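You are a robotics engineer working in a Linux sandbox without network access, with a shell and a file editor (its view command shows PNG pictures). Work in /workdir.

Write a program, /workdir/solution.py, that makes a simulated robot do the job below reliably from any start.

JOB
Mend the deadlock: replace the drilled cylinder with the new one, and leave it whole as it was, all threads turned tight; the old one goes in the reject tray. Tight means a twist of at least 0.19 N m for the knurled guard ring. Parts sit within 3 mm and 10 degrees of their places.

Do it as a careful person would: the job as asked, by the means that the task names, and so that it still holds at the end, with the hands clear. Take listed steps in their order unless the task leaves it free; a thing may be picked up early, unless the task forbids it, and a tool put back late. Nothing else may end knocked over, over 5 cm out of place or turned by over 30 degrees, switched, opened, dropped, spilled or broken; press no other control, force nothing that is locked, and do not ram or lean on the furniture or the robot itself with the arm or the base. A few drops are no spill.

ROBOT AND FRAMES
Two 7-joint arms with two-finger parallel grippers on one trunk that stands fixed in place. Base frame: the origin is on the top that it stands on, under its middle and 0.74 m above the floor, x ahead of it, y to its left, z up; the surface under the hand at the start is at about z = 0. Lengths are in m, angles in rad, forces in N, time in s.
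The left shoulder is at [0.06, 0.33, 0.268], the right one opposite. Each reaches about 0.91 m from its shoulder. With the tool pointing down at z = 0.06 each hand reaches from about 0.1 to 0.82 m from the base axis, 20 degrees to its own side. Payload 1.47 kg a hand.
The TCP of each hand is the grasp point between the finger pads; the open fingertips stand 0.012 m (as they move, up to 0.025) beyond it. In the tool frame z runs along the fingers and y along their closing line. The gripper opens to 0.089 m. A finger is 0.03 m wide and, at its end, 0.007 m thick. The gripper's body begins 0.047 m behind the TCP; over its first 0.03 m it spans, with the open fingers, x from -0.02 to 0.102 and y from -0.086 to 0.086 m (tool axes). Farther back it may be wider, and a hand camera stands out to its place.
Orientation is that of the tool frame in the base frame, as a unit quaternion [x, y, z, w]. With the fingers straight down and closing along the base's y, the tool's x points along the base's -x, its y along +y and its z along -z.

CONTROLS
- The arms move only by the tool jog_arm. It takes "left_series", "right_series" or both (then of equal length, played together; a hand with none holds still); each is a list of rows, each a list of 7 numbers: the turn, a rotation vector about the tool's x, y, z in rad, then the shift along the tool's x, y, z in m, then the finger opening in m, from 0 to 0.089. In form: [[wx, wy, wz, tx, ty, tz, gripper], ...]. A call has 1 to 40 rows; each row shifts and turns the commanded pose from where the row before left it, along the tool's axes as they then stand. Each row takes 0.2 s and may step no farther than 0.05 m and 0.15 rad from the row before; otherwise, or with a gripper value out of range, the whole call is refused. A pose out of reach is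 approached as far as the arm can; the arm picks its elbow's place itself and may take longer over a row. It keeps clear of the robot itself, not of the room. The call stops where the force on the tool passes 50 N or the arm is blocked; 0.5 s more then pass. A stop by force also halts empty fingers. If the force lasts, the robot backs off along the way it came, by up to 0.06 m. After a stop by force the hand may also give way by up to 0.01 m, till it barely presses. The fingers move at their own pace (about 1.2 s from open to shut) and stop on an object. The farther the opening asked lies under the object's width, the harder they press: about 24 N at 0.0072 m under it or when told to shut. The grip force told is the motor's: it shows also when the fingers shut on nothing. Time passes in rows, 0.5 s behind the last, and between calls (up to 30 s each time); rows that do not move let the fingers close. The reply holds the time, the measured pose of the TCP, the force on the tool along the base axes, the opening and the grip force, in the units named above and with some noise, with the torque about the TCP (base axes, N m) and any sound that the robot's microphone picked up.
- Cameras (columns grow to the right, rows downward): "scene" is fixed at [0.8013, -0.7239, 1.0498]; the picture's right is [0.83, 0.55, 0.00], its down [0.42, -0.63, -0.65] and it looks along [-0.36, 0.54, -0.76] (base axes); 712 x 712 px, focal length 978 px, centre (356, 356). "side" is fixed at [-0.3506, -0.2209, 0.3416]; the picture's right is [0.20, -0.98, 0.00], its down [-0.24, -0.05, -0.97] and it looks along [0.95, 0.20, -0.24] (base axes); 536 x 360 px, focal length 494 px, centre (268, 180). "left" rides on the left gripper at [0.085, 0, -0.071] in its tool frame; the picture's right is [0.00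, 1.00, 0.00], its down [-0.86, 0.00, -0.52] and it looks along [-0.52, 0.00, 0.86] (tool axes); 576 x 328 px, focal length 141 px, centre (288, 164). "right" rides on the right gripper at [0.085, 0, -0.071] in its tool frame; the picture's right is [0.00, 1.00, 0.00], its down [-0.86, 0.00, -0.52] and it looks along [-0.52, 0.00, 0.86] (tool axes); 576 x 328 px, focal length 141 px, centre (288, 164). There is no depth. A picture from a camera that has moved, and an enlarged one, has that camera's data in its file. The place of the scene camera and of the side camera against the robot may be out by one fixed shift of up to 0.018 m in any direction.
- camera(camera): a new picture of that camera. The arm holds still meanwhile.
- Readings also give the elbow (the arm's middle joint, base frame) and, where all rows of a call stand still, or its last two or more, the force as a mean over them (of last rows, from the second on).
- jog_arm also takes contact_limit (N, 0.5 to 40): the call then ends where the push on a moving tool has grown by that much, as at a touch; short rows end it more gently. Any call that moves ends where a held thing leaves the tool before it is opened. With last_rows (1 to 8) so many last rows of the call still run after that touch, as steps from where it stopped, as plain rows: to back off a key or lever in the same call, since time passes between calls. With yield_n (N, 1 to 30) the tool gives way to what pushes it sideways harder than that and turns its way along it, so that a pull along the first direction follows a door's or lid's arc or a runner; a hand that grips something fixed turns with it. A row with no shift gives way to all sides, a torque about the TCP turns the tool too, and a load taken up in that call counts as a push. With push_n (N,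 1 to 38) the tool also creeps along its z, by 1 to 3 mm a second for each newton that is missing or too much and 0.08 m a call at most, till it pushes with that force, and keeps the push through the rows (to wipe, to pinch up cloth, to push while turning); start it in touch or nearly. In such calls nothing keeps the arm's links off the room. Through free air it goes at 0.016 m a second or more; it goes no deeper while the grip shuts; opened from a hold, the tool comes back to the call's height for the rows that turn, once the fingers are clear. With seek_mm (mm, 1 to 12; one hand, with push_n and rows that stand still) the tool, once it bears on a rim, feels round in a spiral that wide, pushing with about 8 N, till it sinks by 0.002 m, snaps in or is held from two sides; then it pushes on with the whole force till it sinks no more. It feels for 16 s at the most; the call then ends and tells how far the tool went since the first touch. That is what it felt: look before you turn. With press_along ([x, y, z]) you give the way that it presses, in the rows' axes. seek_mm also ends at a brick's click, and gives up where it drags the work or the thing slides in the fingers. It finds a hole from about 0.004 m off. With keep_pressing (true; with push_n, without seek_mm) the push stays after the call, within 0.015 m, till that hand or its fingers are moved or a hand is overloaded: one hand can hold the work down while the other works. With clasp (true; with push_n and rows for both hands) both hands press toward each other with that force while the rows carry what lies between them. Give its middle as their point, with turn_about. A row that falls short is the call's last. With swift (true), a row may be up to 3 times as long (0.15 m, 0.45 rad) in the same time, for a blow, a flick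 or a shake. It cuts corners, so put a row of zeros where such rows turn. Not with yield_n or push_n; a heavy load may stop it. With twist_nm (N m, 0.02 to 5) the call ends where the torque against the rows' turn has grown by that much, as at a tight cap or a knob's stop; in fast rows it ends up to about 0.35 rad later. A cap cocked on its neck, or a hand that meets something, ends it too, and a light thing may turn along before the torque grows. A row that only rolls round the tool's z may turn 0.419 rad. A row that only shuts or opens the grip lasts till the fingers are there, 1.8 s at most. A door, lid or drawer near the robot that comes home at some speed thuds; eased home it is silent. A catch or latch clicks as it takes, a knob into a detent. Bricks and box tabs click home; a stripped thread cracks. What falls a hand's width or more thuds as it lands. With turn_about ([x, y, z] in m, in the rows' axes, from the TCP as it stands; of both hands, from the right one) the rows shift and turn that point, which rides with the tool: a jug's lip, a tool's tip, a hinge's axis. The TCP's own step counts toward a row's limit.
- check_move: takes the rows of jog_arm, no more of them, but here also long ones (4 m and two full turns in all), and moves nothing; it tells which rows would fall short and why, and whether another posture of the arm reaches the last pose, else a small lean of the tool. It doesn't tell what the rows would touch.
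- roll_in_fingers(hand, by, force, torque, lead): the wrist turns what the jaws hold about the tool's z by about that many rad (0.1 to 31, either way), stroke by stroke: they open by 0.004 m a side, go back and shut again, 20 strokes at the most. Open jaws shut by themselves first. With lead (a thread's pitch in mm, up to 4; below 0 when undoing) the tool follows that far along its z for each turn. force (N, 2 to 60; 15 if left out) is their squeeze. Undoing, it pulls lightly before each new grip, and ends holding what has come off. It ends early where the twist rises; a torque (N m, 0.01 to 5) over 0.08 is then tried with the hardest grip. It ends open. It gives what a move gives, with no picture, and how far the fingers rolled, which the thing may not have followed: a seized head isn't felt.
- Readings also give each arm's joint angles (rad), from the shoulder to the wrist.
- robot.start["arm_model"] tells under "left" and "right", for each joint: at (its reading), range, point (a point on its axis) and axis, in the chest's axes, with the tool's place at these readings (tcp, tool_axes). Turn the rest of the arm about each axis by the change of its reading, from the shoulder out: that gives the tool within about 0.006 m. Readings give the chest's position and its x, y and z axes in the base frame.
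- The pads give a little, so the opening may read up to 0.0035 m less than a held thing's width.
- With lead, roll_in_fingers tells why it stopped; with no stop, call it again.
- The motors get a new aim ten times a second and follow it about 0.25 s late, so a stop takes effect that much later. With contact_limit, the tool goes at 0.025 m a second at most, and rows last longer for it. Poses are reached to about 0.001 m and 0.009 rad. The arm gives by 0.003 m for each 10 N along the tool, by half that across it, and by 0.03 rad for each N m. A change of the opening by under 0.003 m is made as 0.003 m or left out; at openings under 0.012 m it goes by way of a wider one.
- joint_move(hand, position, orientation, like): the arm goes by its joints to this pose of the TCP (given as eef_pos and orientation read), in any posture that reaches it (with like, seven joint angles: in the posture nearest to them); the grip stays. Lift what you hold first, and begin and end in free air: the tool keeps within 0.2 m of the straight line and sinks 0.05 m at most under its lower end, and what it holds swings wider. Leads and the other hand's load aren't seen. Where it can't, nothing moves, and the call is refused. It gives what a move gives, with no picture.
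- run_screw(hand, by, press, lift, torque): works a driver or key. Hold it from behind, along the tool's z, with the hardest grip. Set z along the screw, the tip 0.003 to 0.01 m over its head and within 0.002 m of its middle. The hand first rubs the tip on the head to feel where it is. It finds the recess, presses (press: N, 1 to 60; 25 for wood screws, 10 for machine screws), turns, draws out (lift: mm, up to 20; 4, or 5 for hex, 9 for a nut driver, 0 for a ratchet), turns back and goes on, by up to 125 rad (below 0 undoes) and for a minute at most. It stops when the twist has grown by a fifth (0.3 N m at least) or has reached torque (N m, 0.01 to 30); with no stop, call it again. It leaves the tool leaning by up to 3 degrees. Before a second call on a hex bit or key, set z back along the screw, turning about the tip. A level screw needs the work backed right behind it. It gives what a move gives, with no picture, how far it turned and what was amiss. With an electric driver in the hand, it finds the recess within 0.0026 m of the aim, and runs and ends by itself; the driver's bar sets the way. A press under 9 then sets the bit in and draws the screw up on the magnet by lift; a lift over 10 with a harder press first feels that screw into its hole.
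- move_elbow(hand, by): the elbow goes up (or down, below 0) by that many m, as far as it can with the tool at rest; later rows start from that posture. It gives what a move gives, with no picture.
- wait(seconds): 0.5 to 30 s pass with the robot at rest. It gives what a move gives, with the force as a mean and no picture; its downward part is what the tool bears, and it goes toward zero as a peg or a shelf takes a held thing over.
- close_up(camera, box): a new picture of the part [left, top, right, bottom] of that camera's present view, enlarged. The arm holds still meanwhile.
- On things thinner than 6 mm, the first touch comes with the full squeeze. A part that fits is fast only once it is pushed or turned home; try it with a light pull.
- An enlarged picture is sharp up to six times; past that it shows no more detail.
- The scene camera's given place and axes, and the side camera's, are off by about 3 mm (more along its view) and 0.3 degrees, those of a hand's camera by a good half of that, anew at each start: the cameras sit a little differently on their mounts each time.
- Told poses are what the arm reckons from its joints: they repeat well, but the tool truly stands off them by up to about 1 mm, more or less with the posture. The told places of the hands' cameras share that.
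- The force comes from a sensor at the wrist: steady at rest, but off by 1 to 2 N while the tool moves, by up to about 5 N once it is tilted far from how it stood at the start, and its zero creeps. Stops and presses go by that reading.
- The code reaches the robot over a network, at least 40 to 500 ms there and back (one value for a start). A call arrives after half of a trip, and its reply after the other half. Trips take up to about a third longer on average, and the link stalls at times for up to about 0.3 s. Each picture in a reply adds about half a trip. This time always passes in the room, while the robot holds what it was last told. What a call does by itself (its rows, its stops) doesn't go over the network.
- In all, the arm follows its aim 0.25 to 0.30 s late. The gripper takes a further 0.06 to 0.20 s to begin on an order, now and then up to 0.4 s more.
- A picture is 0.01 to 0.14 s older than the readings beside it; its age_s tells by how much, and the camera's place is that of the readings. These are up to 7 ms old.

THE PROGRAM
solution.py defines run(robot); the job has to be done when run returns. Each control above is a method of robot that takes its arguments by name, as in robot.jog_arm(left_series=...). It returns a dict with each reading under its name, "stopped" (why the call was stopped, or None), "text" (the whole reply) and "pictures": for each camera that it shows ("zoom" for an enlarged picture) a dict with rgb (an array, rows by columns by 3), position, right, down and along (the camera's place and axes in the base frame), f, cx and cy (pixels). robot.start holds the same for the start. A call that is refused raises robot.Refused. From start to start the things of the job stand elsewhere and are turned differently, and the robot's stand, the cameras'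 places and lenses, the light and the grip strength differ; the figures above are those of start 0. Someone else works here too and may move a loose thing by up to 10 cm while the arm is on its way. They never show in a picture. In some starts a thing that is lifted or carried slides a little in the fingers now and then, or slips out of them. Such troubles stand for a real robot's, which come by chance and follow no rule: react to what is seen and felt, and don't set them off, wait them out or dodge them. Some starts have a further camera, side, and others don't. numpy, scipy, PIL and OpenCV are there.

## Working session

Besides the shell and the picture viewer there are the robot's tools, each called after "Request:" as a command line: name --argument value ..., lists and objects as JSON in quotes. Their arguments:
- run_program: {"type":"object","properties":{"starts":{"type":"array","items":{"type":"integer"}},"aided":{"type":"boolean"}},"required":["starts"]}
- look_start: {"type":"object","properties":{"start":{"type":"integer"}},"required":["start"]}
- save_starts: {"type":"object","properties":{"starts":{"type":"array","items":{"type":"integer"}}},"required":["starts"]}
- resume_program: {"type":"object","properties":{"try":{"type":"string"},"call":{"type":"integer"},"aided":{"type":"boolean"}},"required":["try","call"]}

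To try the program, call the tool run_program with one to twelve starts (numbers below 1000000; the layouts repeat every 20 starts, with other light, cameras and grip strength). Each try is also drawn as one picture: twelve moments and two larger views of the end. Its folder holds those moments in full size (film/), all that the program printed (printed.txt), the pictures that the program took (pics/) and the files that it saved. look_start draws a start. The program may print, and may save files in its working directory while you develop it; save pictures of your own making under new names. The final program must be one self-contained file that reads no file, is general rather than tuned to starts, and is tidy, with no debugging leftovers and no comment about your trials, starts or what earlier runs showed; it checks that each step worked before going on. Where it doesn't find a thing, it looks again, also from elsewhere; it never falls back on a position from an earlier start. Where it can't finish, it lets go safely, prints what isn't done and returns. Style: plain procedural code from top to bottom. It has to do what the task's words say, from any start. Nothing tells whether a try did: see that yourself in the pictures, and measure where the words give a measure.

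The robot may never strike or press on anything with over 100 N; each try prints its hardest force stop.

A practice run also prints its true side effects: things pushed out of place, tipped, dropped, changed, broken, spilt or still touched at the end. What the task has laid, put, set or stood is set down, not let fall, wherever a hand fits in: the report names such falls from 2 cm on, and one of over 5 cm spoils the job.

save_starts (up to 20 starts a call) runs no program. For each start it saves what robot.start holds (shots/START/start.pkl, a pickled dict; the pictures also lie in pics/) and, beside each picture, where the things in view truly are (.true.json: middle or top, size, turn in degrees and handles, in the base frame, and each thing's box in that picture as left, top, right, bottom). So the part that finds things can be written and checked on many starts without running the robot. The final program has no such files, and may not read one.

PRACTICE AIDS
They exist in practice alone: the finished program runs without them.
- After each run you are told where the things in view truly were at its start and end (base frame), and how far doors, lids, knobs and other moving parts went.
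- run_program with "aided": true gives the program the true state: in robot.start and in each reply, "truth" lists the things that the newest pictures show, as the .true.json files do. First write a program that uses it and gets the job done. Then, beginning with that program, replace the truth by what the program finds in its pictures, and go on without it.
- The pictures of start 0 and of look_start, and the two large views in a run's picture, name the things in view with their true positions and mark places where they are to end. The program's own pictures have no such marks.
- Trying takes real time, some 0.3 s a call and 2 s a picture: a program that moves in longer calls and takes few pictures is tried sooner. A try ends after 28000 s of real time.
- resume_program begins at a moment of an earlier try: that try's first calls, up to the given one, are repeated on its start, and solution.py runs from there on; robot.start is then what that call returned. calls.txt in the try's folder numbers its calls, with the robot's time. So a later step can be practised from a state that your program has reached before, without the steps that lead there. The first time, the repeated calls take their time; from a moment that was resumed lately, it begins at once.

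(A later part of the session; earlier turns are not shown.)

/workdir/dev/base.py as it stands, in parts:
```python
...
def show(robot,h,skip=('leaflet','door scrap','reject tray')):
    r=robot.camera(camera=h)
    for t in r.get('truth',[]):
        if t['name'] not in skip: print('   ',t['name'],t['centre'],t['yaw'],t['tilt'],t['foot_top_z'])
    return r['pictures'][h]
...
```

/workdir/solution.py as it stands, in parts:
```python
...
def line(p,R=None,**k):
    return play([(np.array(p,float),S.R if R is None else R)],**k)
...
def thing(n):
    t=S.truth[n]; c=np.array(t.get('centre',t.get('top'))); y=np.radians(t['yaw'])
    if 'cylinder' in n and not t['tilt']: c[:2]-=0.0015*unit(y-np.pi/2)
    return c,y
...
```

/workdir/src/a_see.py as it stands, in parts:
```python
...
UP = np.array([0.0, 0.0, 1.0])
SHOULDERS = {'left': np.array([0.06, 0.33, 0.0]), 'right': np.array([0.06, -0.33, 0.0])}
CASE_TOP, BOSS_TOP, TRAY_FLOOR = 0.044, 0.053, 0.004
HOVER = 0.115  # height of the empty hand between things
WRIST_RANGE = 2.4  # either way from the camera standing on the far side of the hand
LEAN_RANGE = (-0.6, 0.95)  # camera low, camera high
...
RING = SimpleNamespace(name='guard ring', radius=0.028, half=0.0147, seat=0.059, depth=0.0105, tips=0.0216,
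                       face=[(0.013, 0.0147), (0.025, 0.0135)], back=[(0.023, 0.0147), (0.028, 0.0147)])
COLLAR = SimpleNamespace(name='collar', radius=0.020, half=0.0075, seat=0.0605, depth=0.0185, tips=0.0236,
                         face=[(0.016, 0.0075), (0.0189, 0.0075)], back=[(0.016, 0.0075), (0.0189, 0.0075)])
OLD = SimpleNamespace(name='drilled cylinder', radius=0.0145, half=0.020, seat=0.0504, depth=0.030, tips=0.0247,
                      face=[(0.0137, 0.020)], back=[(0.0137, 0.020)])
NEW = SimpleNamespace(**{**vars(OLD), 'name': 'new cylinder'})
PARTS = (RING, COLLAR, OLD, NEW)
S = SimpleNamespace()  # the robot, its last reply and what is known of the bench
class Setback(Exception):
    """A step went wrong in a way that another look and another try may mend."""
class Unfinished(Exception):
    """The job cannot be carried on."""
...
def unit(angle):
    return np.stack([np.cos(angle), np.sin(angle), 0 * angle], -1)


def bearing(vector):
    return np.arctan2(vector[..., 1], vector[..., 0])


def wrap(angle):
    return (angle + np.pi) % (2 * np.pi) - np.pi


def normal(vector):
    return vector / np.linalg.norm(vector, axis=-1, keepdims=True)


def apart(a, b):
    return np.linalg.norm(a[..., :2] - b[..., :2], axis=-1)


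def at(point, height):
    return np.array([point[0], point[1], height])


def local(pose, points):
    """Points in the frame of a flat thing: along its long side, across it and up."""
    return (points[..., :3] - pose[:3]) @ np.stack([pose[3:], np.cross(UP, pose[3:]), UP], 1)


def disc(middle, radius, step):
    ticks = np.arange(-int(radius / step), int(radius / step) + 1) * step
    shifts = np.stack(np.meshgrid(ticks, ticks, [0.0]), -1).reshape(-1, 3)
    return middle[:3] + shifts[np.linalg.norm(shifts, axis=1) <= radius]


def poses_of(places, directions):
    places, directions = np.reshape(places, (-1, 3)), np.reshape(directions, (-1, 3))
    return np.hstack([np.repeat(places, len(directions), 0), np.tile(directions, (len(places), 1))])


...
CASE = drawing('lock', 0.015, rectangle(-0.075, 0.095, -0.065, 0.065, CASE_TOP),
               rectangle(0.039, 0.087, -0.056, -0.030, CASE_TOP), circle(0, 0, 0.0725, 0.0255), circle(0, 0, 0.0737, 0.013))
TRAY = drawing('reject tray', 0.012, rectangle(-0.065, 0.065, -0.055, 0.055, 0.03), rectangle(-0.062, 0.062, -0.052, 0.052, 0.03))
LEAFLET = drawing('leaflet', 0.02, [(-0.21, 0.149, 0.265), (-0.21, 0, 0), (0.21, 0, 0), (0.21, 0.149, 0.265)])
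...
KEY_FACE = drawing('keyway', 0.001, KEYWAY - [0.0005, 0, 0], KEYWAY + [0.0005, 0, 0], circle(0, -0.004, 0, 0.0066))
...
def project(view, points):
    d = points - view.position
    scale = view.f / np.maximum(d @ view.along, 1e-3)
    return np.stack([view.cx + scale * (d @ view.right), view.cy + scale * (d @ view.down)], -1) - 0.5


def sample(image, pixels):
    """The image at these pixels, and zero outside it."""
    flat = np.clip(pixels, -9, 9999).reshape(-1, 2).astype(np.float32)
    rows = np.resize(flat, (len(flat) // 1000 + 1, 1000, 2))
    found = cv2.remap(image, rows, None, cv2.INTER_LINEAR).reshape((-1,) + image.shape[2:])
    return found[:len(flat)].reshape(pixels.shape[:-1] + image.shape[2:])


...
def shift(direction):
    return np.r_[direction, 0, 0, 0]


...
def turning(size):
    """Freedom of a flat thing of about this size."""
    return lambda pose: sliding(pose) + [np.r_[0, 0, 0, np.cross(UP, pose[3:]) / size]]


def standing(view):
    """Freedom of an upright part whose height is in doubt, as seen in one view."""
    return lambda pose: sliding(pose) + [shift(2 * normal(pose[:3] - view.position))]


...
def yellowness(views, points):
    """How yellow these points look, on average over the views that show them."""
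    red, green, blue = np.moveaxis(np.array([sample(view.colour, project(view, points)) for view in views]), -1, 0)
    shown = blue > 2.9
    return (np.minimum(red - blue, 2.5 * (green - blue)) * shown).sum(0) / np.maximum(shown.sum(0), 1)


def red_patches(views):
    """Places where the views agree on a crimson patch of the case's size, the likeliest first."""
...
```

```bash
cd /workdir && cat > src/b_act.py <<'E'


# ---------------------------------------------------------------- what stands on the bench

def block(pose, along=(0, 0), across=(0, 0), radius=0.0, top=1.0, rake=0.0):
    """An upright obstacle with a rounded rectangle for its foot; with a rake it leans back."""
    frame = np.r_[at(pose, 0), pose[3:] if along[0] < along[1] else unit(0.0)]
    return SimpleNamespace(frame=frame, sides=np.array([along, across]).T, radius=radius, top=top, rake=rake)


def beside(obstacle, points):
    """How far points are from an obstacle's sides; below zero inside them."""
    flat = local(obstacle.frame, points)[..., :2] - obstacle.rake * points[..., 2:3] * [0, 1]
    out = np.maximum(obstacle.sides[0] - flat, flat - obstacle.sides[1])
    return np.linalg.norm(np.maximum(out, 0), axis=-1) + np.minimum(out.max(-1), 0) - obstacle.radius


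def room(obstacle, points):
    side, over = beside(obstacle, points), points[..., 2] - obstacle.top
    return np.hypot(np.maximum(side, 0), np.maximum(over, 0)) + np.minimum(np.maximum(side, over), 0)


def extent(part, upward):
    """How far a part reaches under its middle when its axis has this upward share."""
    return part.half * np.abs(upward) + part.radius * np.sqrt(np.maximum(1 - upward ** 2, 0))


def case_block():
    return block(S.lock, (-0.075, 0.095), (-0.065, 0.065), top=CASE_TOP)


def tray_block():
    return block(S.tray, (-0.065, 0.065), (-0.055, 0.055), top=0.03)


def tall_obstacles():
    """The leaflet, the post between the arms and the feet of the arms."""
    return [block(S.leaflet, (-0.21, 0.21), (0, 0.2), top=0.27, rake=0.56), block(np.zeros(3), radius=0.08)] + [
        block(foot, radius=0.075, top=0.17) for foot in SHOULDERS.values()]


def low_obstacles(handled):
    """The lock, the walls of the tray and the parts other than the one being handled."""
    found = [case_block(), block(S.lock, radius=0.0225, top=BOSS_TOP),
             block(S.lock, (-0.092, 0), (-0.015, 0.015), top=0.035), block(S.lock, (-0.07, 0.07), (0, 0.09), top=0.01)]
    for edge in (-1, 1):
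        found.append(block(S.tray, (-0.064, 0.064), (0.054 * edge,) * 2, radius=0.002, top=0.03))
        found.append(block(S.tray, (0.0635 * edge - 0.001, 0.0635 * edge + 0.001), (-0.055, 0.055), top=0.03))
    for part in PARTS:
        if part is not handled and part.name in S.where:
            pose = S.where[part.name]
            found.append(block(pose, radius=part.radius, top=pose[2] + extent(part, pose[5])))
    return found + [block(place, radius=0.04, top=0.04) for place in S.taken]


def floor_under(points):
    return np.where(beside(case_block(), points) < 0, CASE_TOP, np.where(beside(tray_block(), points) < 0, TRAY_FLOOR, 0.0))


def on_lock(pose):
    return apart(pose, S.lock) < 0.004 and pose[5] > 0.98


# ---------------------------------------------------------------- moving the arm

def reading(name):
    return S.reply[S.hand + '_' + name]


def tool():
    return np.array(reading('eef_pos')), Rotation.from_quat(reading('orientation')).as_matrix()


def other_hand():
    return 'left' if S.hand == 'right' else 'right'


def heading(points):
    return bearing(points[..., :3] - SHOULDERS[S.hand])


def reach(points):
    return apart(points, SHOULDERS[S.hand])


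def facing(yaw, lean):
    """Tool axes with the camera's side toward the yaw and the closing line level, leaning about that line."""
    side, cos, sin = unit(yaw), np.cos(lean)[..., None], np.sin(lean)[..., None]
    return np.stack([cos * side + sin * UP, np.cross(side, UP), sin * side - cos * UP], -1)


def posture():
    """The tool's place, its yaw counted from the arm's heading (the wrist), and its lean."""
    point, axes = tool()
    joint = reading('joint angles')[6] * (1 if S.hand == 'left' else -1)
    wrist = joint + wrap(bearing(axes[:, 1]) + np.pi / 2 - heading(point) - joint)
    return point, wrist, np.arctan2(axes[2, 0], -axes[2, 2])


def gripping(part):
    return reading('gripper_force') > 5 and -0.006 < reading('grip_width') - 2 * part.radius < 0.005


def jog(rows, **options):
    """Plays rows of turn and shift; returns why they were stopped, if they were."""
    rows = [[float(value) for value in row] + [S.gap] for row in rows]
    for k in range(0, len(rows), 40):
        S.reply = S.robot.jog_arm(**{S.hand + '_series': rows[k:k + 40]}, **options)
        if S.held and not gripping(S.held):
            part = S.held
            let_go_of(part)
            raise Setback(f'the {part.name} slipped out of the fingers')
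        if S.reply['stopped']:
            return S.reply['stopped']
    return None


def follow(stations, step=0.045, **options):
    """Goes through poses of the tool. Only a move that feels for contact may end short of the last one."""
    point, axes = tool()
    rows = []
    for goal, goal_axes in stations:
        turn = Rotation.from_matrix(axes.T @ goal_axes).as_rotvec()
        count = int(max(np.linalg.norm(goal - point) / step, np.linalg.norm(turn) / 0.148)) + 1
        for _ in range(count):
            rows.append(np.r_[turn, axes.T @ (goal - point)] / count)
            axes = axes @ Rotation.from_rotvec(turn / count).as_matrix()
        point = goal
    stopped = jog(rows, **options)
    if not (stopped and options) and (stopped or np.linalg.norm(tool()[0] - point) > 0.006):
        raise Setback(f'the arm fell short ({stopped or "out of reach"})')
    return stopped


def rise(height, **options):
    point, wrist, lean = posture()
    if height > point[2] + 0.001:
        return follow([(at(point, height), facing(heading(point) + wrist, lean))], 0.02, **options)
    return None


def lower(point, axes, force):
    return follow([(point, axes)], 0.005, contact_limit=force)


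def carrying_height(point, axes):
    """The least height of the tool at this place that keeps its load clear of everything under it."""
    offset, axis = axes @ S.hold[:3], axes @ S.hold[3:]
    tops = [thing.top + 0.016 - max(beside(thing, point + offset) - 0.04, 0) for thing in low_obstacles(S.held)]
    return max(tops + [0.046]) + extent(S.held, axis[2]) - offset[2] + 0.1 * max(abs(axes[2, 0]) - 0.35, 0)


def travel(goal, wrist, lean=0.0):
    """Swings the arm about its shoulder to a place, without passing the wrist's stop; a load rides over what is there."""
    point, first_wrist, first_lean = posture()
    start = np.array([heading(point), reach(point), point[2], first_wrist, first_lean])
    change = np.array([wrap(heading(goal) - start[0]), reach(goal) - start[1], goal[2] - start[2], wrist - first_wrist, lean - first_lean])
    count = int(max(np.linalg.norm(goal - point) / (0.022 if S.held else 0.036), abs(change[3]) / 0.14,
                    np.hypot(change[0] + change[3], change[4]) / 0.14)) + 1
    stations = []
    for k in range(1, count + 1):
        swing, radius, height, turn, tilt = start + change * k / count
        place, axes = SHOULDERS[S.hand] + radius * unit(swing), facing(swing + turn, tilt)
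        stations.append((at(place, carrying_height(place, axes) if S.held else height), axes))
    follow(stations)


def roll(angle, rate, sink=0.0, **options):
    """Turns the tool about its own axis, anticlockwise from above, by so much a row."""
    count = int(abs(angle) / rate) + 1
    return jog([[0, 0, -angle / count, 0, 0, sink / count]] * count, **options)


def fingers(gap):
    S.gap = gap
    jog([[0] * 6])


def make_room(point):
    """Swings the idle arm aside if its hand is near this place, and no farther along the bench than it must."""
    working, S.hand = S.hand, other_hand()
    try:
        here, wrist, _ = posture()
        if apart(here, point) < 0.245:
            swings = np.arange(0, 1.2, 0.02)
            arc = SHOULDERS[S.hand] + max(reach(here), 0.5) * unit(heading(here) + swings * np.sign(SHOULDERS[S.hand][1]))
            crowding = np.maximum(0.27 - apart(arc, point), 0) + np.maximum(0.27 - apart(arc, S.lock), 0)
            straying = np.maximum(apart(arc, S.lock) - max(apart(here, S.lock), 0.36), 0)
            rise(0.34)
            travel(at(arc[np.argmin(crowding + 3 * straying + 0.001 * swings)], 0.36), wrist)
    finally:
        S.hand = working


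# ---------------------------------------------------------------- choosing how the hand stands

def awkwardness(part, points, yaws, leans):
    """A cost for each way to hold a part: nearness to obstacles, the limits of the arm, leaning and turning."""
    wide = part.radius + 0.01
    pairs = [(0.008, wide + 0.004, part.tips - 0.007, 0.007), (-0.008, wide + 0.004, part.tips - 0.007, 0.007),
             (0, wide + 0.008, -0.008, 0.016), (0, wide + 0.022, -0.038, 0.018), (0, 0.06, -0.072, 0.026)]
    balls = np.array(pairs + [(x, -y, z, r) for x, y, z, r in pairs] + [(0.085, 0, -0.071, 0.028), (0, 0, -0.1, 0.04)]
                     + [(0, 0, z, 0.06) for z in (-0.19, -0.25, -0.31)])
    axes = facing(yaws, leans)
    middles = points[:, None] + balls[:, :3] @ axes.transpose(0, 2, 1)
    gaps = np.stack([room(thing, middles) for thing in low_obstacles(part) + tall_obstacles()] + [middles[..., 2]]) - balls[:, 3]
    cost = (np.maximum(1 - gaps / 0.015, 0) ** 2).sum((0, 2)) + 20 * (gaps.min((0, 2)) < 0)
    wrists, flange = wrap(yaws - heading(points)), reach(points - 0.27 * axes[..., 2])
    beyond = (flange < np.maximum(0.225 - 0.28 * points[:, 2], 0.2) + 0.03 * np.abs(leans)) | (flange > 0.67)
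    beyond |= np.abs(wrists) > WRIST_RANGE - 0.4 * np.abs(leans)
    return cost + 100 * beyond + 3 * np.abs(leans) + 0.1 * np.abs(wrists - posture()[1])


def combinations(*choices):
    picks = np.indices([len(choice) for choice in choices]).reshape(len(choices), -1)
    return [np.asarray(choice)[pick] for choice, pick in zip(choices, picks)]


def plan_grip(part, goal):
    """Place, yaw and lean of the tool for gripping a part, so that it can go on to its goal if at all possible."""
    middle, axis = S.where[part.name][:3], S.where[part.name][3:]
    upright = abs(axis[2]) > 0.99
    yaws = heading(middle) + np.arange(-23, 24) / 10 if upright else bearing(axis) + np.array([0, np.pi])
    yaws, leans = combinations(yaws, [0.0] if on_lock(S.where[part.name]) else np.arange(-6, 10) / 10)
    over_floor = middle[2] - (BOSS_TOP if apart(middle, S.lock) < 0.01 else floor_under(middle))
    depths = np.maximum(part.depth if upright else 0.012, part.tips + (0.0025 + 0.015 * np.abs(np.sin(leans)) - over_floor) / np.cos(leans))
    points = middle - depths[:, None] * facing(yaws, leans)[..., 2]
    cost = awkwardness(part, points, yaws, leans)
    if goal == 'lock':
        righted = leans + np.clip(np.arctan2(unit(yaws) @ axis, axis[2]), -np.pi / 2, np.pi / 2)
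        cost += 12 * np.maximum(np.abs(righted - np.clip(righted, *LEAN_RANGE)) - 0.1, 0)
        if axis[2] > 0.99 and part.name in S.turn:
            cost += 10 * (np.abs(wrap(yaws + bearing(S.lock[3:]) - S.turn[part.name] - heading(S.lock))) > WRIST_RANGE - 0.1)
    best = np.argmin(cost)
    return points[best], yaws[best], leans[best]


def held_tilt():
    """The lean of the tool at which the held part is upright."""
    return np.arctan2(S.hold[3], -S.hold[5])


def plan_release(part, goal):
    """Place, yaw and lean of the tool for setting the held part down in the tray or on a clear piece of bench."""
    tilt = held_tilt()
    if goal == 'tray':
        places, leans = disc(S.tray, 0.021, 0.01), np.arange(-12, 19) / 20
    else:
        places, leans = disc(S.lock, 0.27, 0.025), np.unique(np.clip(tilt + np.arange(-2, 3) * np.pi / 2, *LEAN_RANGE))
        free = np.min([beside(thing, places) for thing in low_obstacles(part) + tall_obstacles() + [tray_block()]], 0)
        free = np.minimum(free, np.minimum(reach(places) - 0.18, apart(places, np.array(S.reply[other_hand() + '_eef_pos'])) - 0.15))
        places = places[free >= min(0.07, np.sort(free)[-10])]
    places, wrists, leans = combinations(places, np.arange(-11, 12) / 5, leans)
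    yaws, tilts = heading(places) + wrists, wrap(tilt - leans)
    points = places + (floor_under(places) + extent(part, np.cos(tilts)))[:, None] * UP - facing(yaws, leans) @ S.hold[:3]
    cost = awkwardness(part, points, yaws, leans)
    if goal == 'tray':
        cost += 5 * apart(places, S.tray)
    else:
        quarters = np.round(tilts / (np.pi / 2))
        rocking = np.abs(tilts - quarters * np.pi / 2)
        cost += 8 * apart(places, S.lock) + 30 * rocking ** 2 + 50 * (rocking > 0.4) + 10 * np.abs(quarters)
        lying = np.abs(quarters) == 1
        next_leans = np.where(quarters[lying] > 0, LEAN_RANGE[0], LEAN_RANGE[1])
        if lying.any():
            cost[lying] += np.minimum(awkwardness(part, points[lying] + 0.01 * UP, yaws[lying], next_leans), 9)
    best = np.argmin(cost)
    return points[best], yaws[best], leans[best]


# ---------------------------------------------------------------- looking

def hand_view(picture):
    view = make_view(picture)
    view.position = view.position + tool()[1] @ S.camera_error
    return view


def wide_view():
    return hand_view(S.robot.camera(camera=S.hand)['pictures'][S.hand])


def close_view(middle, radius):
    """An enlarged picture of what lies within a radius of a point."""
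    point, axes = tool()
    first, size = S.robot.start['pictures'][S.hand], S.robot.start['pictures'][S.hand]['rgb'].shape[1::-1]
    moved = axes @ Rotation.from_quat(S.robot.start[S.hand + '_orientation']).as_matrix().T
    camera = SimpleNamespace(f=first['f'], cx=first['cx'], cy=first['cy'], **{key: moved @ first[key] for key in ('right', 'down', 'along')},
                             position=point + moved @ (np.array(first['position']) - S.robot.start[S.hand + '_eef_pos']))
    half = max(camera.f * radius / np.linalg.norm(middle[:3] - camera.position), 27)
    pixel = np.clip(project(camera, middle[:3]), 27, np.array(size) - 27)
    box = np.r_[np.maximum(pixel - half, 0), np.minimum(pixel + half, size)]
    return hand_view(S.robot.close_up(camera=S.hand, box=[int(value) for value in box])['pictures']['zoom'])


def look_around(middle, radius):
    """Three views of a region from a clear place above it, a third of a turn apart."""
    stands = disc(at(middle, 0), 0.3, 0.01)
    crowded = np.abs(reach(stands) - 0.41) > (0.205 if apart(middle, S.lock) < 0.01 else 0.17)
    if S.leaflet is not None:
        crowded |= np.min([beside(thing, stands) for thing in tall_obstacles()], 0) < 0.07
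    stand = at(stands[np.argmin(apart(stands, middle) + crowded)], max(HOVER, 0.095 + 0.62 * radius))
    make_room(stand)
    S.gap = 0.089
    rise(min(stand[2], 0.31))
    views = []
    for wrist in np.array([2.1, 0, -2.1]) * (1 if posture()[1] > 0 else -1):
        travel(stand, wrist)
        views.append(wide_view() if radius > 0.25 else close_view(middle, radius + 0.015))
    return views


def find_lock():
    """Finds the case from afar, takes the nearer arm over it and measures it from there; returns those views."""
    views = [make_view(picture) for picture in S.robot.start['pictures'].values()]
    every_way = unit(np.arange(0, 2 * np.pi, 0.1))
    for attempt in range(4):
        places = red_patches(views)
        if places:
            guesses = poses_of(disc(places[0], 0.07, 0.008), every_way)
            S.lock = max((fit(CASE, guesses, [view], turning(0.08), 0.008, 0.002, 2) for view in views), key=lambda found: found[1])[0]
            S.hand = min(SHOULDERS, key=lambda hand: apart(S.lock, SHOULDERS[hand]))
        else:
            S.hand = other_hand()
            S.lock = np.r_[at(tool()[0], 0), unit(0.0)]
        rise(0.31)
        close = look_around(S.lock, 0.33)
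        S.lock, score = fit(CASE, poses_of(disc(S.lock, 0.05, 0.006), every_way), close, turning(0.08), 0.006, 0.0015)
        if score > 0.4:
            return close
        views = close + [make_view(S.robot.camera(camera='scene')['pictures']['scene'])]
    raise Unfinished('the lock was not found')


def find_leaflet(views):
    """The leaflet stands behind the lock; if it is not made out, that whole side is kept clear."""
    behind = np.cross(UP, S.lock[3:])
    guesses = poses_of(disc(S.lock[:3] + 0.17 * behind, 0.2, 0.012), unit(bearing(S.lock[3:]) + np.arange(-0.6, 0.61, 0.06)))
    pose, score = fit(LEAFLET, guesses, views, turning(0.2), 0.012, 0.002)
    S.leaflet = pose if score > 0.25 else np.r_[S.lock[:3] + 0.1 * behind, S.lock[3:]]


def spot_tray(views, middle, radius):
    places = disc(at(middle, 0), radius, 0.007)
    places = places[yellowness(views, places + TRAY_FLOOR * UP) > S.bench_tint + 0.15]
    pose, score = fit(TRAY, poses_of(places, unit(np.arange(0, np.pi, 0.1))), views, turning(0.06), 0.007, 0.0015)
    if score > 0.3:
        S.tray = pose
    return score > 0.3


def find_tray():
    """Looks for the tray from above its last place, then ever farther about the lock."""
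    for middle, radius in ((S.lock if S.tray is None else S.tray, 0.24), (S.lock, 0.4)):
        if spot_tray(look_around(middle, radius), middle, radius):
            return
    raise Unfinished('the reject tray was not found')


def calibrate():
    """Views of the guard ring from three sides give the lock's axis and the true place of the camera on the hand."""
    equations, places = [], []
    for wrist in np.array([2.1, 0, -2.1]) * np.sign(posture()[1]):
        travel(at(S.lock, HOVER - 0.005), wrist)
        view = close_view(at(S.lock, 0.068), 0.036)
        pose, score = fit(RING, poses_of(disc(at(S.lock, RING.seat), 0.01, 0.0015), UP), [view], standing(view), 0.0015, 0.0002)
        if score > 0.4:
            equations.append(np.hstack([np.eye(3)[:, :2], -tool()[1]]))
            places.append(pose[:3] - RING.seat * UP)
    if len(places) < 2:
        raise Unfinished('the guard ring was not made out on the lock')
    solution = np.linalg.lstsq(np.vstack(equations), np.hstack(places), rcond=None)[0]
    S.lock[:2], S.camera_error = solution[:2], S.camera_error + solution[2:]


def right_colour(part, pose, views):
    """The two cylinders are told apart by the brass of the new one."""
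    brass = yellowness(views, pose[:3] + np.outer([-0.01, 0, 0.01, 0.015], pose[3:])).mean() > S.bench_tint + 0.08
    return brass == (part is NEW) or part in (RING, COLLAR)


def keyway_turn(view, top):
    """How the new cylinder with its top at this point is turned; None if it shows no keyway."""
    pose, score = fit(KEY_FACE, poses_of(top, unit(np.arange(0, 2 * np.pi, 0.08))), [view], turning(0.007), 0.0005, 0.0002, 2)
    return bearing(pose[3:]) if score > 0.3 else None


def keyway_end(pose, views):
    """The pose of the new cylinder with its axis toward the end that bears the dark keyway."""
    if abs(pose[5]) > 0.9:
        pose = np.r_[pose[:3], pose[3:] * np.sign(pose[5])]
        return pose if keyway_turn(views[-1], pose[:3] + NEW.half * pose[3:]) is not None else pose * [1, 1, 1, -1, -1, -1]
    across = normal(np.cross(pose[3:], UP))
    spread = disc(np.zeros(3), 0.011, 0.0004) @ np.array([across, np.cross(pose[3:], across), pose[3:]])
    marks = []
    for axis in (pose[3:], -pose[3:]):
        view = max(views, key=lambda one: normal(one.position - pose[:3]) @ axis)
        shades = sample(view.colour, project(view, pose[:3] + NEW.half * axis + spread))[:, 0]
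        marks.append(np.median(shades) - np.percentile(shades, 1.5))
    return np.r_[pose[:3], pose[3:] * (1 if marks[0] > marks[1] else -1)]


def resting_poses(part, places, fallen):
    """The ways in which a part can stand, and if it has fallen also lie, at these places."""
    floors = places * [1, 1, 0] + floor_under(places)[:, None] * UP
    poses = [poses_of(floors + part.half * UP, UP)]
    if fallen:
        poses.append(poses_of(floors + part.radius * UP, unit(np.arange(0, 2 * np.pi if part is RING else np.pi, np.pi / 8))))
        poses.append(poses_of(floors[:len(floors) if part is RING else 0] + part.half * UP, -UP))
    if len(places) and apart(places, S.lock).min() < 0.01:
        poses.append(poses_of([at(S.lock, part.seat + lift) for lift in np.arange(0, 0.027, 0.002)], UP))
    return np.vstack(poses)


def spot_part(part, views, middle, radius, wrong):
    """The likeliest pose of a part in these views, leaving out places that were tried in vain."""
    places = disc(at(middle, 0), radius, 0.004)
    others = [S.where[other.name] for other in PARTS if other is not part and other.name in S.where]
    for pose in wrong + [pose for pose in others if not on_lock(pose) and not wrong]:
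        places = places[apart(places, pose) > 0.015]
    places = places[np.min([beside(thing, places) for thing in tall_obstacles()], 0) > -0.02]
    if part is NEW:
        places = places[yellowness(views, places + (floor_under(places) + 0.017)[:, None] * UP) > S.bench_tint + 0.08]
    return fit(part, resting_poses(part, places, part.name in S.where), views, tumbling, 0.004, 0.0008, 10)


def glance(part, goal):
    """One close look from where the grip would begin; True if the part stands upright about where it was expected."""
    guess = S.where[part.name]
    point, yaw, lean = plan_grip(part, goal)
    make_room(point)
    S.gap = 0.089
    travel(at(point, max(HOVER, point[2] + 0.03)), wrap(yaw - heading(point)), lean)
    view = close_view(guess, 0.05)
    pose, score = fit(part, resting_poses(part, disc(guess, 0.025, 0.002), False), [view], standing(view), 0.002, 0.0003)
    if score < 0.5 or not right_colour(part, pose, [view]):
        return False
    if not on_lock(pose):
        error = floor_under(pose) + part.half - pose[2]
        if abs(error) > 0.005:
            return False
        pose[:3] += (pose[:3] - view.position) * error / (pose[2] - view.position[2])
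    if part is NEW:
        turn = keyway_turn(view, pose[:3] + NEW.half * UP)
        if turn is None:
            return False
        S.turn[NEW.name] = turn
    S.where[part.name] = pose
    return True


def study(part):
    """Three close looks, for a part that may have fallen over; True if it is about where it was expected."""
    guess = S.where[part.name]
    views = look_around(guess, 0.04)
    guesses = np.vstack([guess, resting_poses(part, disc(guess, 0.018, 0.003), True)])
    pose, score = fit(part, guesses, views, tumbling, 0.003, 0.0004, 6)
    if score < 0.35 or not right_colour(part, pose, views):
        return False
    if part is NEW:
        pose = keyway_end(pose, views)
        turn = keyway_turn(views[-1], pose[:3] + NEW.half * pose[3:])
        S.turn[NEW.name] = turn or 0.0
    elif part is not RING and pose[5] < 0:
        pose[3:] *= -1
    S.where[part.name] = pose
    return True


def locate(part, goal):
    """Measures where a part is now; if it is not where it was, searches ever farther."""
    if part.name in S.where and (glance(part, goal) if S.where[part.name][5] > 0.98 else study(part)):
        return
    last, wrong = S.where.get(part.name, S.lock), []
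    for middle, radius in ((last, 0.14), (last, 0.24), (S.lock, 0.36)):
        views = look_around(middle, radius)
        for _ in range(2):
            pose, score = spot_part(part, views, middle, radius, wrong)
            if score < 0.25:
                break
            S.where[part.name] = pose
            if (abs(pose[5]) > 0.9 and glance(part, goal)) or study(part):
                return
            wrong.append(pose)
    raise Unfinished(f'the {part.name} was not found')


def check_hold(part):
    """Measures how the part sits in the fingers, where it may have slid; returns by how much that was news."""
    point, axes = tool()
    middle, axis = point + axes @ S.hold[:3], axes @ S.hold[3:]
    view = close_view(middle + 0.4 * part.half * axis, part.radius + 0.014)
    slides = [middle + x * axes[:, 0] + z * axes[:, 2] for x in np.arange(-5, 6) * 0.0015 for z in np.arange(-3, 9) * 0.0015]
    across = np.cross(axes[:, 1], axis)
    shifting = [shift(axes[:, 0]), shift(axes[:, 1]), shift(2 * normal(middle - view.position))]
    pose, score = fit(part, poses_of(slides, axis), [view], lambda _: shifting, 0.0015, 0.0002)
    tilted, tilted_score = fit(part, poses_of(slides, normal(axis + np.outer(np.arange(-4, 5) * 0.08, across))), [view],
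                               lambda _: shifting + [np.r_[-40 * part.half * across, 40 * across]], 0.0015, 0.0002)
    if tilted_score > score + 0.06:
        pose, score = tilted, tilted_score
    if score < 0.35:
        return 0.0
    news = np.linalg.norm(pose[:3] - middle) + part.half * np.linalg.norm(pose[3:] - axis)
    S.hold = np.r_[axes.T @ (pose[:3] - point), axes.T @ pose[3:]]
    turn = keyway_turn(view, pose[:3] + NEW.half * pose[3:]) if part is NEW and pose[5] > 0.98 else None
    if turn is not None:
        news += part.radius * abs(wrap(turn - bearing(axes[:, 1]) - S.hold_turn))
        S.hold_turn = turn - bearing(axes[:, 1])
    return news


# ---------------------------------------------------------------- handling the parts

def take_hold_of(part, pose):
    point, axes = tool()
    S.held, S.hold = part, np.r_[axes.T @ (pose[:3] - point), axes.T @ pose[3:]] * [1, 0, 1, 1, 0, 1]
    S.hold_turn = S.turn.get(part.name, 0.0) - bearing(axes[:, 1])


def let_go_of(part):
    """Notes where a part that has left the fingers is to be expected."""
    point, axes = tool()
    middle, axis = point + axes @ S.hold[:3], axes @ S.hold[3:]
    axis = UP * np.sign(axis[2]) if abs(axis[2]) > 0.7 else normal(axis * [1, 1, 0])
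    height = part.seat if apart(middle, S.lock) < 0.004 else floor_under(middle) + extent(part, axis[2])
    S.held, S.where[part.name] = None, np.r_[at(middle, height), axis]
    if part.name in S.turn:
        S.turn[part.name] = S.hold_turn + bearing(axes[:, 1])


def release(part):
    let_go_of(part)
    fingers(2 * part.radius + 0.02)
    rise(HOVER)


def grip_ring(wrist):
    """Takes a fresh grip on the guard ring, centred on the lock, with the wrist wound to this angle."""
    if reading('gripper_force') > 5:
        fingers(0.072)
    S.gap = 0.072
    roll(wrist - posture()[1], 0.4)
    if lower(at(S.lock, 0.073), facing(heading(S.lock) + wrist, 0.0), 8):
        raise Setback('the fingers met something on their way round the guard ring')
    fingers(2 * RING.radius - 0.015)
    if not gripping(RING):
        raise Setback('the fingers did not find the guard ring')


def unscrew():
    """Undoes the guard ring stroke by stroke, till a light pull lifts it."""
    for _ in range(10):
        grip_ring(-WRIST_RANGE)
        roll(2 * WRIST_RANGE, 0.2)
        point = tool()[0]
        if not rise(point[2] + 0.006, contact_limit=8) and gripping(RING):
            return take_hold_of(RING, np.r_[tool()[0] - RING.depth * UP, UP])
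    raise Unfinished('the guard ring does not come off')


def screw_down():
    """Runs the guard ring down its thread, then turns it in small steps; returns the twist that it bore."""
    for _ in range(10):
        grip_ring(WRIST_RANGE)
        if roll(-2 * WRIST_RANGE, 0.14, 0.0016, twist_nm=0.14):
            grip_ring(WRIST_RANGE)
            twist = 0.0
            for _ in range(45):
                roll(-0.03, 0.04)
                twist = max(twist, reading('wrist_torque')[2])
                if twist > 0.45:
                    break
            if twist > 0.28:
                fingers(0.072)
                rise(HOVER)
                return twist
    raise Setback('the guard ring does not take its thread')


def pick(part, goal):
    pose = S.where[part.name]
    if part is RING and on_lock(pose):
        unscrew()
    else:
        point, yaw, lean = plan_grip(part, goal)
        S.gap = 2 * part.radius + 0.02
        travel(at(point, max(HOVER, point[2] + 0.03)), wrap(yaw - heading(point)), lean)
        if lower(point, facing(yaw, lean), 6) and tool()[0][2] > point[2] + 0.004:
            raise Setback(f'the fingers met something on their way to the {part.name}')
        fingers(2 * part.radius - 0.015)
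        if not gripping(part):
            raise Setback(f'the fingers did not find the {part.name}')
        take_hold_of(part, pose)
    if rise(carrying_height(*tool()), **({'contact_limit': 20} if on_lock(pose) else {})):
        release(part)
        raise Setback(f'the {part.name} is stuck')


def set_down(part, goal):
    """Lowers the held part till it touches the floor of the tray, or a clear piece of bench, and lets go."""
    for _ in range(3):
        point, yaw, lean = plan_release(part, goal)
        travel(point, wrap(yaw - heading(point)), lean)
        if goal != 'tray':
            break
        before = S.tray
        if not spot_tray([wide_view()], S.tray, 0.14):
            set_down(part, 'bench')
            find_tray()
            raise Setback('the reject tray was not where it had been')
        if apart(S.tray, before) < 0.01:
            break
    check_hold(part)
    axes = facing(yaw, lean)
    offset, axis = axes @ S.hold[:3], axes @ S.hold[3:]
    point[2] = floor_under(point + offset) + extent(part, axis[2]) - offset[2]
    for force in (3, 6):
        lower(point - 0.005 * UP, axes, force)
        if tool()[0][2] < point[2] + (0.003 if force == 3 else 0.011):
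            return release(part)
    S.taken.append(point + offset)
    raise Setback(f'something lay under the {part.name}')


def insert(part, twist):
    """Lines the held part up over the lock, lowers it, feels for the way in if it catches, and lets go."""
    for look in range(4):
        yaw = bearing(S.lock[3:]) + twist - S.hold_turn + np.pi / 2 if part.name in S.turn else heading(S.lock) + posture()[1]
        axes = facing(yaw, held_tilt())
        point = at(S.lock, part.seat) - axes @ S.hold[:3]
        if abs(held_tilt()) > 0.07 or abs(wrap(yaw - heading(point))) > WRIST_RANGE + 0.2:
            return set_down(part, 'bench')
        if look == 3 or (look and news < 0.0015):
            break
        travel(point, wrap(yaw - heading(point)), held_tilt())
        news = check_hold(part)
    follow([(at(point, carrying_height(point, axes) - 0.008), axes)], 0.005)
    lower(point - 0.003 * UP, axes, 5)
    if tool()[0][2] > point[2] + (0.007 if part is RING else 0.003):
        jog([[0] * 6] * 10, push_n=10, seek_mm=3)
    if tool()[0][2] > point[2] + (0.012 if part is RING else 0.004):
        raise Setback(f'the {part.name} did not go on')
    release(part)


def arrived(part, goal):
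    pose = S.where[part.name]
    if goal == 'lock':
        keyed = part is not NEW or abs(wrap(S.turn[NEW.name] - bearing(S.lock[3:]))) < np.radians(9)
        return on_lock(pose) and keyed and pose[2] < part.seat + (0.012 if part is RING else 0.0025)
    return pose[2] < 0.032 and (beside(tray_block(), pose[:3]) < 0) == (goal == 'tray')


def recover(setback):
    """Gets the hand clear after a setback; what it holds, it keeps."""
    print(f'{setback}; trying again')
    try:
        if not S.held:
            fingers(min(max(reading('grip_width') + 0.016, S.gap), 0.089))
        rise(carrying_height(*tool()) if S.held else HOVER + 0.01)
    except Setback as another:
        print(another)


def bring(part, goal):
    """Takes a part to the 'bench', the 'tray' or the 'lock', till a look shows it there."""
    misses = 0
    for _ in range(12):
        try:
            if not S.held:
                locate(part, goal)
                if arrived(part, goal):
                    return
                pick(part, goal)
            if goal == 'lock' and misses % 4 < 3:
                misses += 1
                insert(part, (0.0, 0.08, -0.08)[misses % 4 - 1] if part is NEW and S.jammed else 0.0)
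            else:
                misses += 1
                set_down(part, 'bench' if goal == 'lock' else goal)
        except Setback as setback:
            recover(setback)
        S.jammed = S.held is not None
    raise Unfinished(f'the {part.name} could not be brought to the {goal}')


# ---------------------------------------------------------------- the job

def survey():
    """Finds the lock and what stands round it, and makes sure of the new cylinder before anything is undone."""
    views = find_lock()
    S.bench_tint = np.median(yellowness(views, disc(S.lock, 0.25, 0.01)))
    find_leaflet(views)
    if not spot_tray(views, S.lock, 0.36):
        find_tray()
    make_room(S.tray)
    pose, score = spot_part(NEW, views, S.lock, 0.36, [])
    if score > 0.25:
        S.where[NEW.name] = pose
    calibrate()
    for part in (RING, COLLAR, OLD):
        S.where[part.name] = np.r_[at(S.lock, part.seat), UP]
    S.turn[COLLAR.name] = bearing(S.lock[3:])
    locate(NEW, 'bench')


def fit_guard_ring():
    for _ in range(3):
        bring(RING, 'lock')
        try:
            twist = screw_down()
            locate(RING, 'lock')
            if on_lock(S.where[RING.name]) and S.where[RING.name][2] < RING.seat + 0.0018:
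                print(f'the guard ring is home and bore {twist:.2f} N m')
                return
        except Setback as setback:
            recover(setback)
        bring(RING, 'bench')
    raise Unfinished('the guard ring does not go home')


def clear_off():
    """Sets down whatever is still held and lifts the open hand away."""
    for _ in range(3):
        try:
            if S.held:
                set_down(S.held, 'bench')
            fingers(min(reading('grip_width') + 0.02, 0.089))
            rise(0.22)
            return
        except (Setback, Unfinished) as trouble:
            recover(trouble)


def run(robot):
    vars(S).update(robot=robot, reply=robot.start, hand='left', gap=0.089, held=None, jammed=False, camera_error=np.zeros(3),
                   lock=None, tray=None, leaflet=None, where={}, turn={}, taken=[])
    steps = [('find the lock and its parts', survey),
             ('take the guard ring off', lambda: bring(RING, 'bench')),
             ('take the collar off', lambda: bring(COLLAR, 'bench')),
             ('put the drilled cylinder in the reject tray', lambda: bring(OLD, 'tray')),
             ('put the new cylinder in', lambda: bring(NEW, 'lock')),
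             ('put the collar back', lambda: bring(COLLAR, 'lock')),
             ('screw the guard ring tight', fit_guard_ring)]
    try:
        while steps:
            steps[0][1]()
            steps.pop(0)
        print('the deadlock is mended')
    except (Setback, Unfinished, robot.Refused) as trouble:
        print(f'{trouble}; not done: ' + ', '.join(name for name, _ in steps))
    clear_off()
E
cat > src/z_debug.py <<'E'


# ================= development tail
import pickle, time, sys, traceback
np.set_printoptions(precision=1, suppress=True, linewidth=200)
_LOG = []; _T = {}
_NAMES = {'guard ring': 'knurled guard ring', 'collar': 'hardened steel collar'}
def _mm(p): return np.round(np.asarray(p)[:3] * 1000, 1)
def _say(*a): print('%6.1f' % S.reply['time_s'], *a)
class _Robot:
    def __init__(s, r): s.r = r; s.start = r.start; s.Refused = r.Refused; s.note(r.start)
    def note(s, r):
        for t in r.get('truth') or []: _T[t['name']] = t
    def __getattr__(s, n):
        f = getattr(s.r, n)
        def g(**k):
            r = f(**k); s.note(r)
            if n == 'jog_arm':
                h = S.hand; o = {a: b for a, b in k.items() if not a.endswith('series')}
                extra = [l for l in r['text'].split('\n') if not l.startswith(('left', 'right', 'chest', 'time_s', 'stops so far', 'mean force'))]
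                if o or extra or len(k[h + '_series']) == 1 or _VERBOSE:
                    print('%6.1f' % r['time_s'], ' jog', h[0], len(k[h + '_series']), o or '', _mm(r[h + '_eef_pos']), 'F', r[h + '_ft_force'], 'Tz', r[h + '_wrist_torque'][2], 'w', r[h + '_grip_width'], r[h + '_gripper_force'], 'q7', r[h + '_joint angles'][6], ' | '.join(extra).split('; the commanded')[0][:260])
            return r
        return g
_VERBOSE = False
_make_view = make_view
def make_view(picture):
    v = _make_view(picture); v.rgb = picture['rgb']; return v
_fit = fit
def fit(thing, poses, views, freedom, step, slack, tries=4):
    t = time.time(); pose, score = _fit(thing, poses, views, freedom, step, slack, tries)
    who = sys._getframe(1).f_code.co_name
    tr = _T.get(_NAMES.get(thing.name, thing.name)) if thing.name != 'keyway' else _T.get('new cylinder')
    e = ''
    if tr and pose is not None and 'centre' in tr:
        c = np.array(tr['centre'], float)
        if 'cyl' in tr['name'] and tr['tilt'] < 5: c -= 0.0015 * unit(np.radians(tr['yaw'] - 90.0))
        e = 'ERR %s yaw %s tilt %s' % (_mm(pose[:3] - c), tr['yaw'], tr['tilt'])
    if who != '<genexpr>':
        _say('  fit', who, thing.name, 's=%.2f' % score, None if pose is None else '%s dir %.1f tilt %.1f' % (_mm(pose), np.degrees(bearing(pose[3:])), np.degrees(np.arccos(np.clip(pose[5], -1, 1)))), e, 'n=%d %.1fs' % (len(poses), time.time() - t))
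        _LOG.append(dict(who=who, name=thing.name, pose=None if pose is None else pose.copy(), score=score, truth=dict(_T), t=S.reply['time_s'], tool=tool(), hold=getattr(S, 'hold', None), state={k: getattr(S, k, None) for k in ('lock', 'tray', 'leaflet', 'bench_tint', 'hand')}, where=dict(S.where),
                         views=[{k: getattr(v, k) for k in ('position', 'right', 'down', 'along', 'f', 'cx', 'cy', 'rgb')} for v in views]))
    return pose, score
def _wrap(name, show=lambda r: r):
    f = globals()[name]
    def g(*a):
        if name in ('bring', 'pick', 'insert', 'set_down', 'screw_down', 'look_around'): _say(name.upper(), *[getattr(x, 'name', _mm(x) if isinstance(x, np.ndarray) else x) for x in a])
        r = f(*a)
        if show: _say('  ', name, show(r))
        return r
    globals()[name] = g
for _n in ('bring', 'pick', 'insert', 'set_down', 'screw_down', 'look_around'): _wrap(_n, None)
for _n in ('plan_grip', 'plan_release'): _wrap(_n, lambda r: '%s wrist %.2f lean %.2f' % (_mm(r[0]), wrap(r[1] - heading(r[0])), r[2]))
_wrap('calibrate', lambda r: '%s %.2f cam %s tint %.2f' % (_mm(S.lock), np.degrees(bearing(S.lock[3:])), _mm(S.camera_error), S.bench_tint))
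_wrap('check_hold', lambda r: 'news %.1f hold %s tilt %.1f' % (r * 1000, _mm(S.hold), np.degrees(held_tilt())))
_rc = right_colour
def right_colour(part, pose, views):
    r = _rc(part, pose, views)
    if part in (OLD, NEW): _say('   colour', part.name, '%.2f' % (yellowness(views, pose[:3] + np.outer([-0.01, 0, 0.01, 0.015], pose[3:])).mean() - S.bench_tint), r)
    return r
_run = run
def run(robot):
    try: _run(_Robot(robot))
    except Exception: traceback.print_exc(file=sys.stdout)
    finally: pickle.dump(_LOG, open('log.pkl', 'wb'))
E
cat > build.sh <<'E'
#!/bin/sh
cd /workdir
if [ "$1" = final ]; then cat src/a_see.py src/b_act.py > solution.py; else cat src/a_see.py src/b_act.py src/z_debug.py $2 > solution.py; fi
python -c "import solution" && wc -l solution.py
E
chmod +x build.sh && ./build.sh dev
```

```text
1084 solution.py
```

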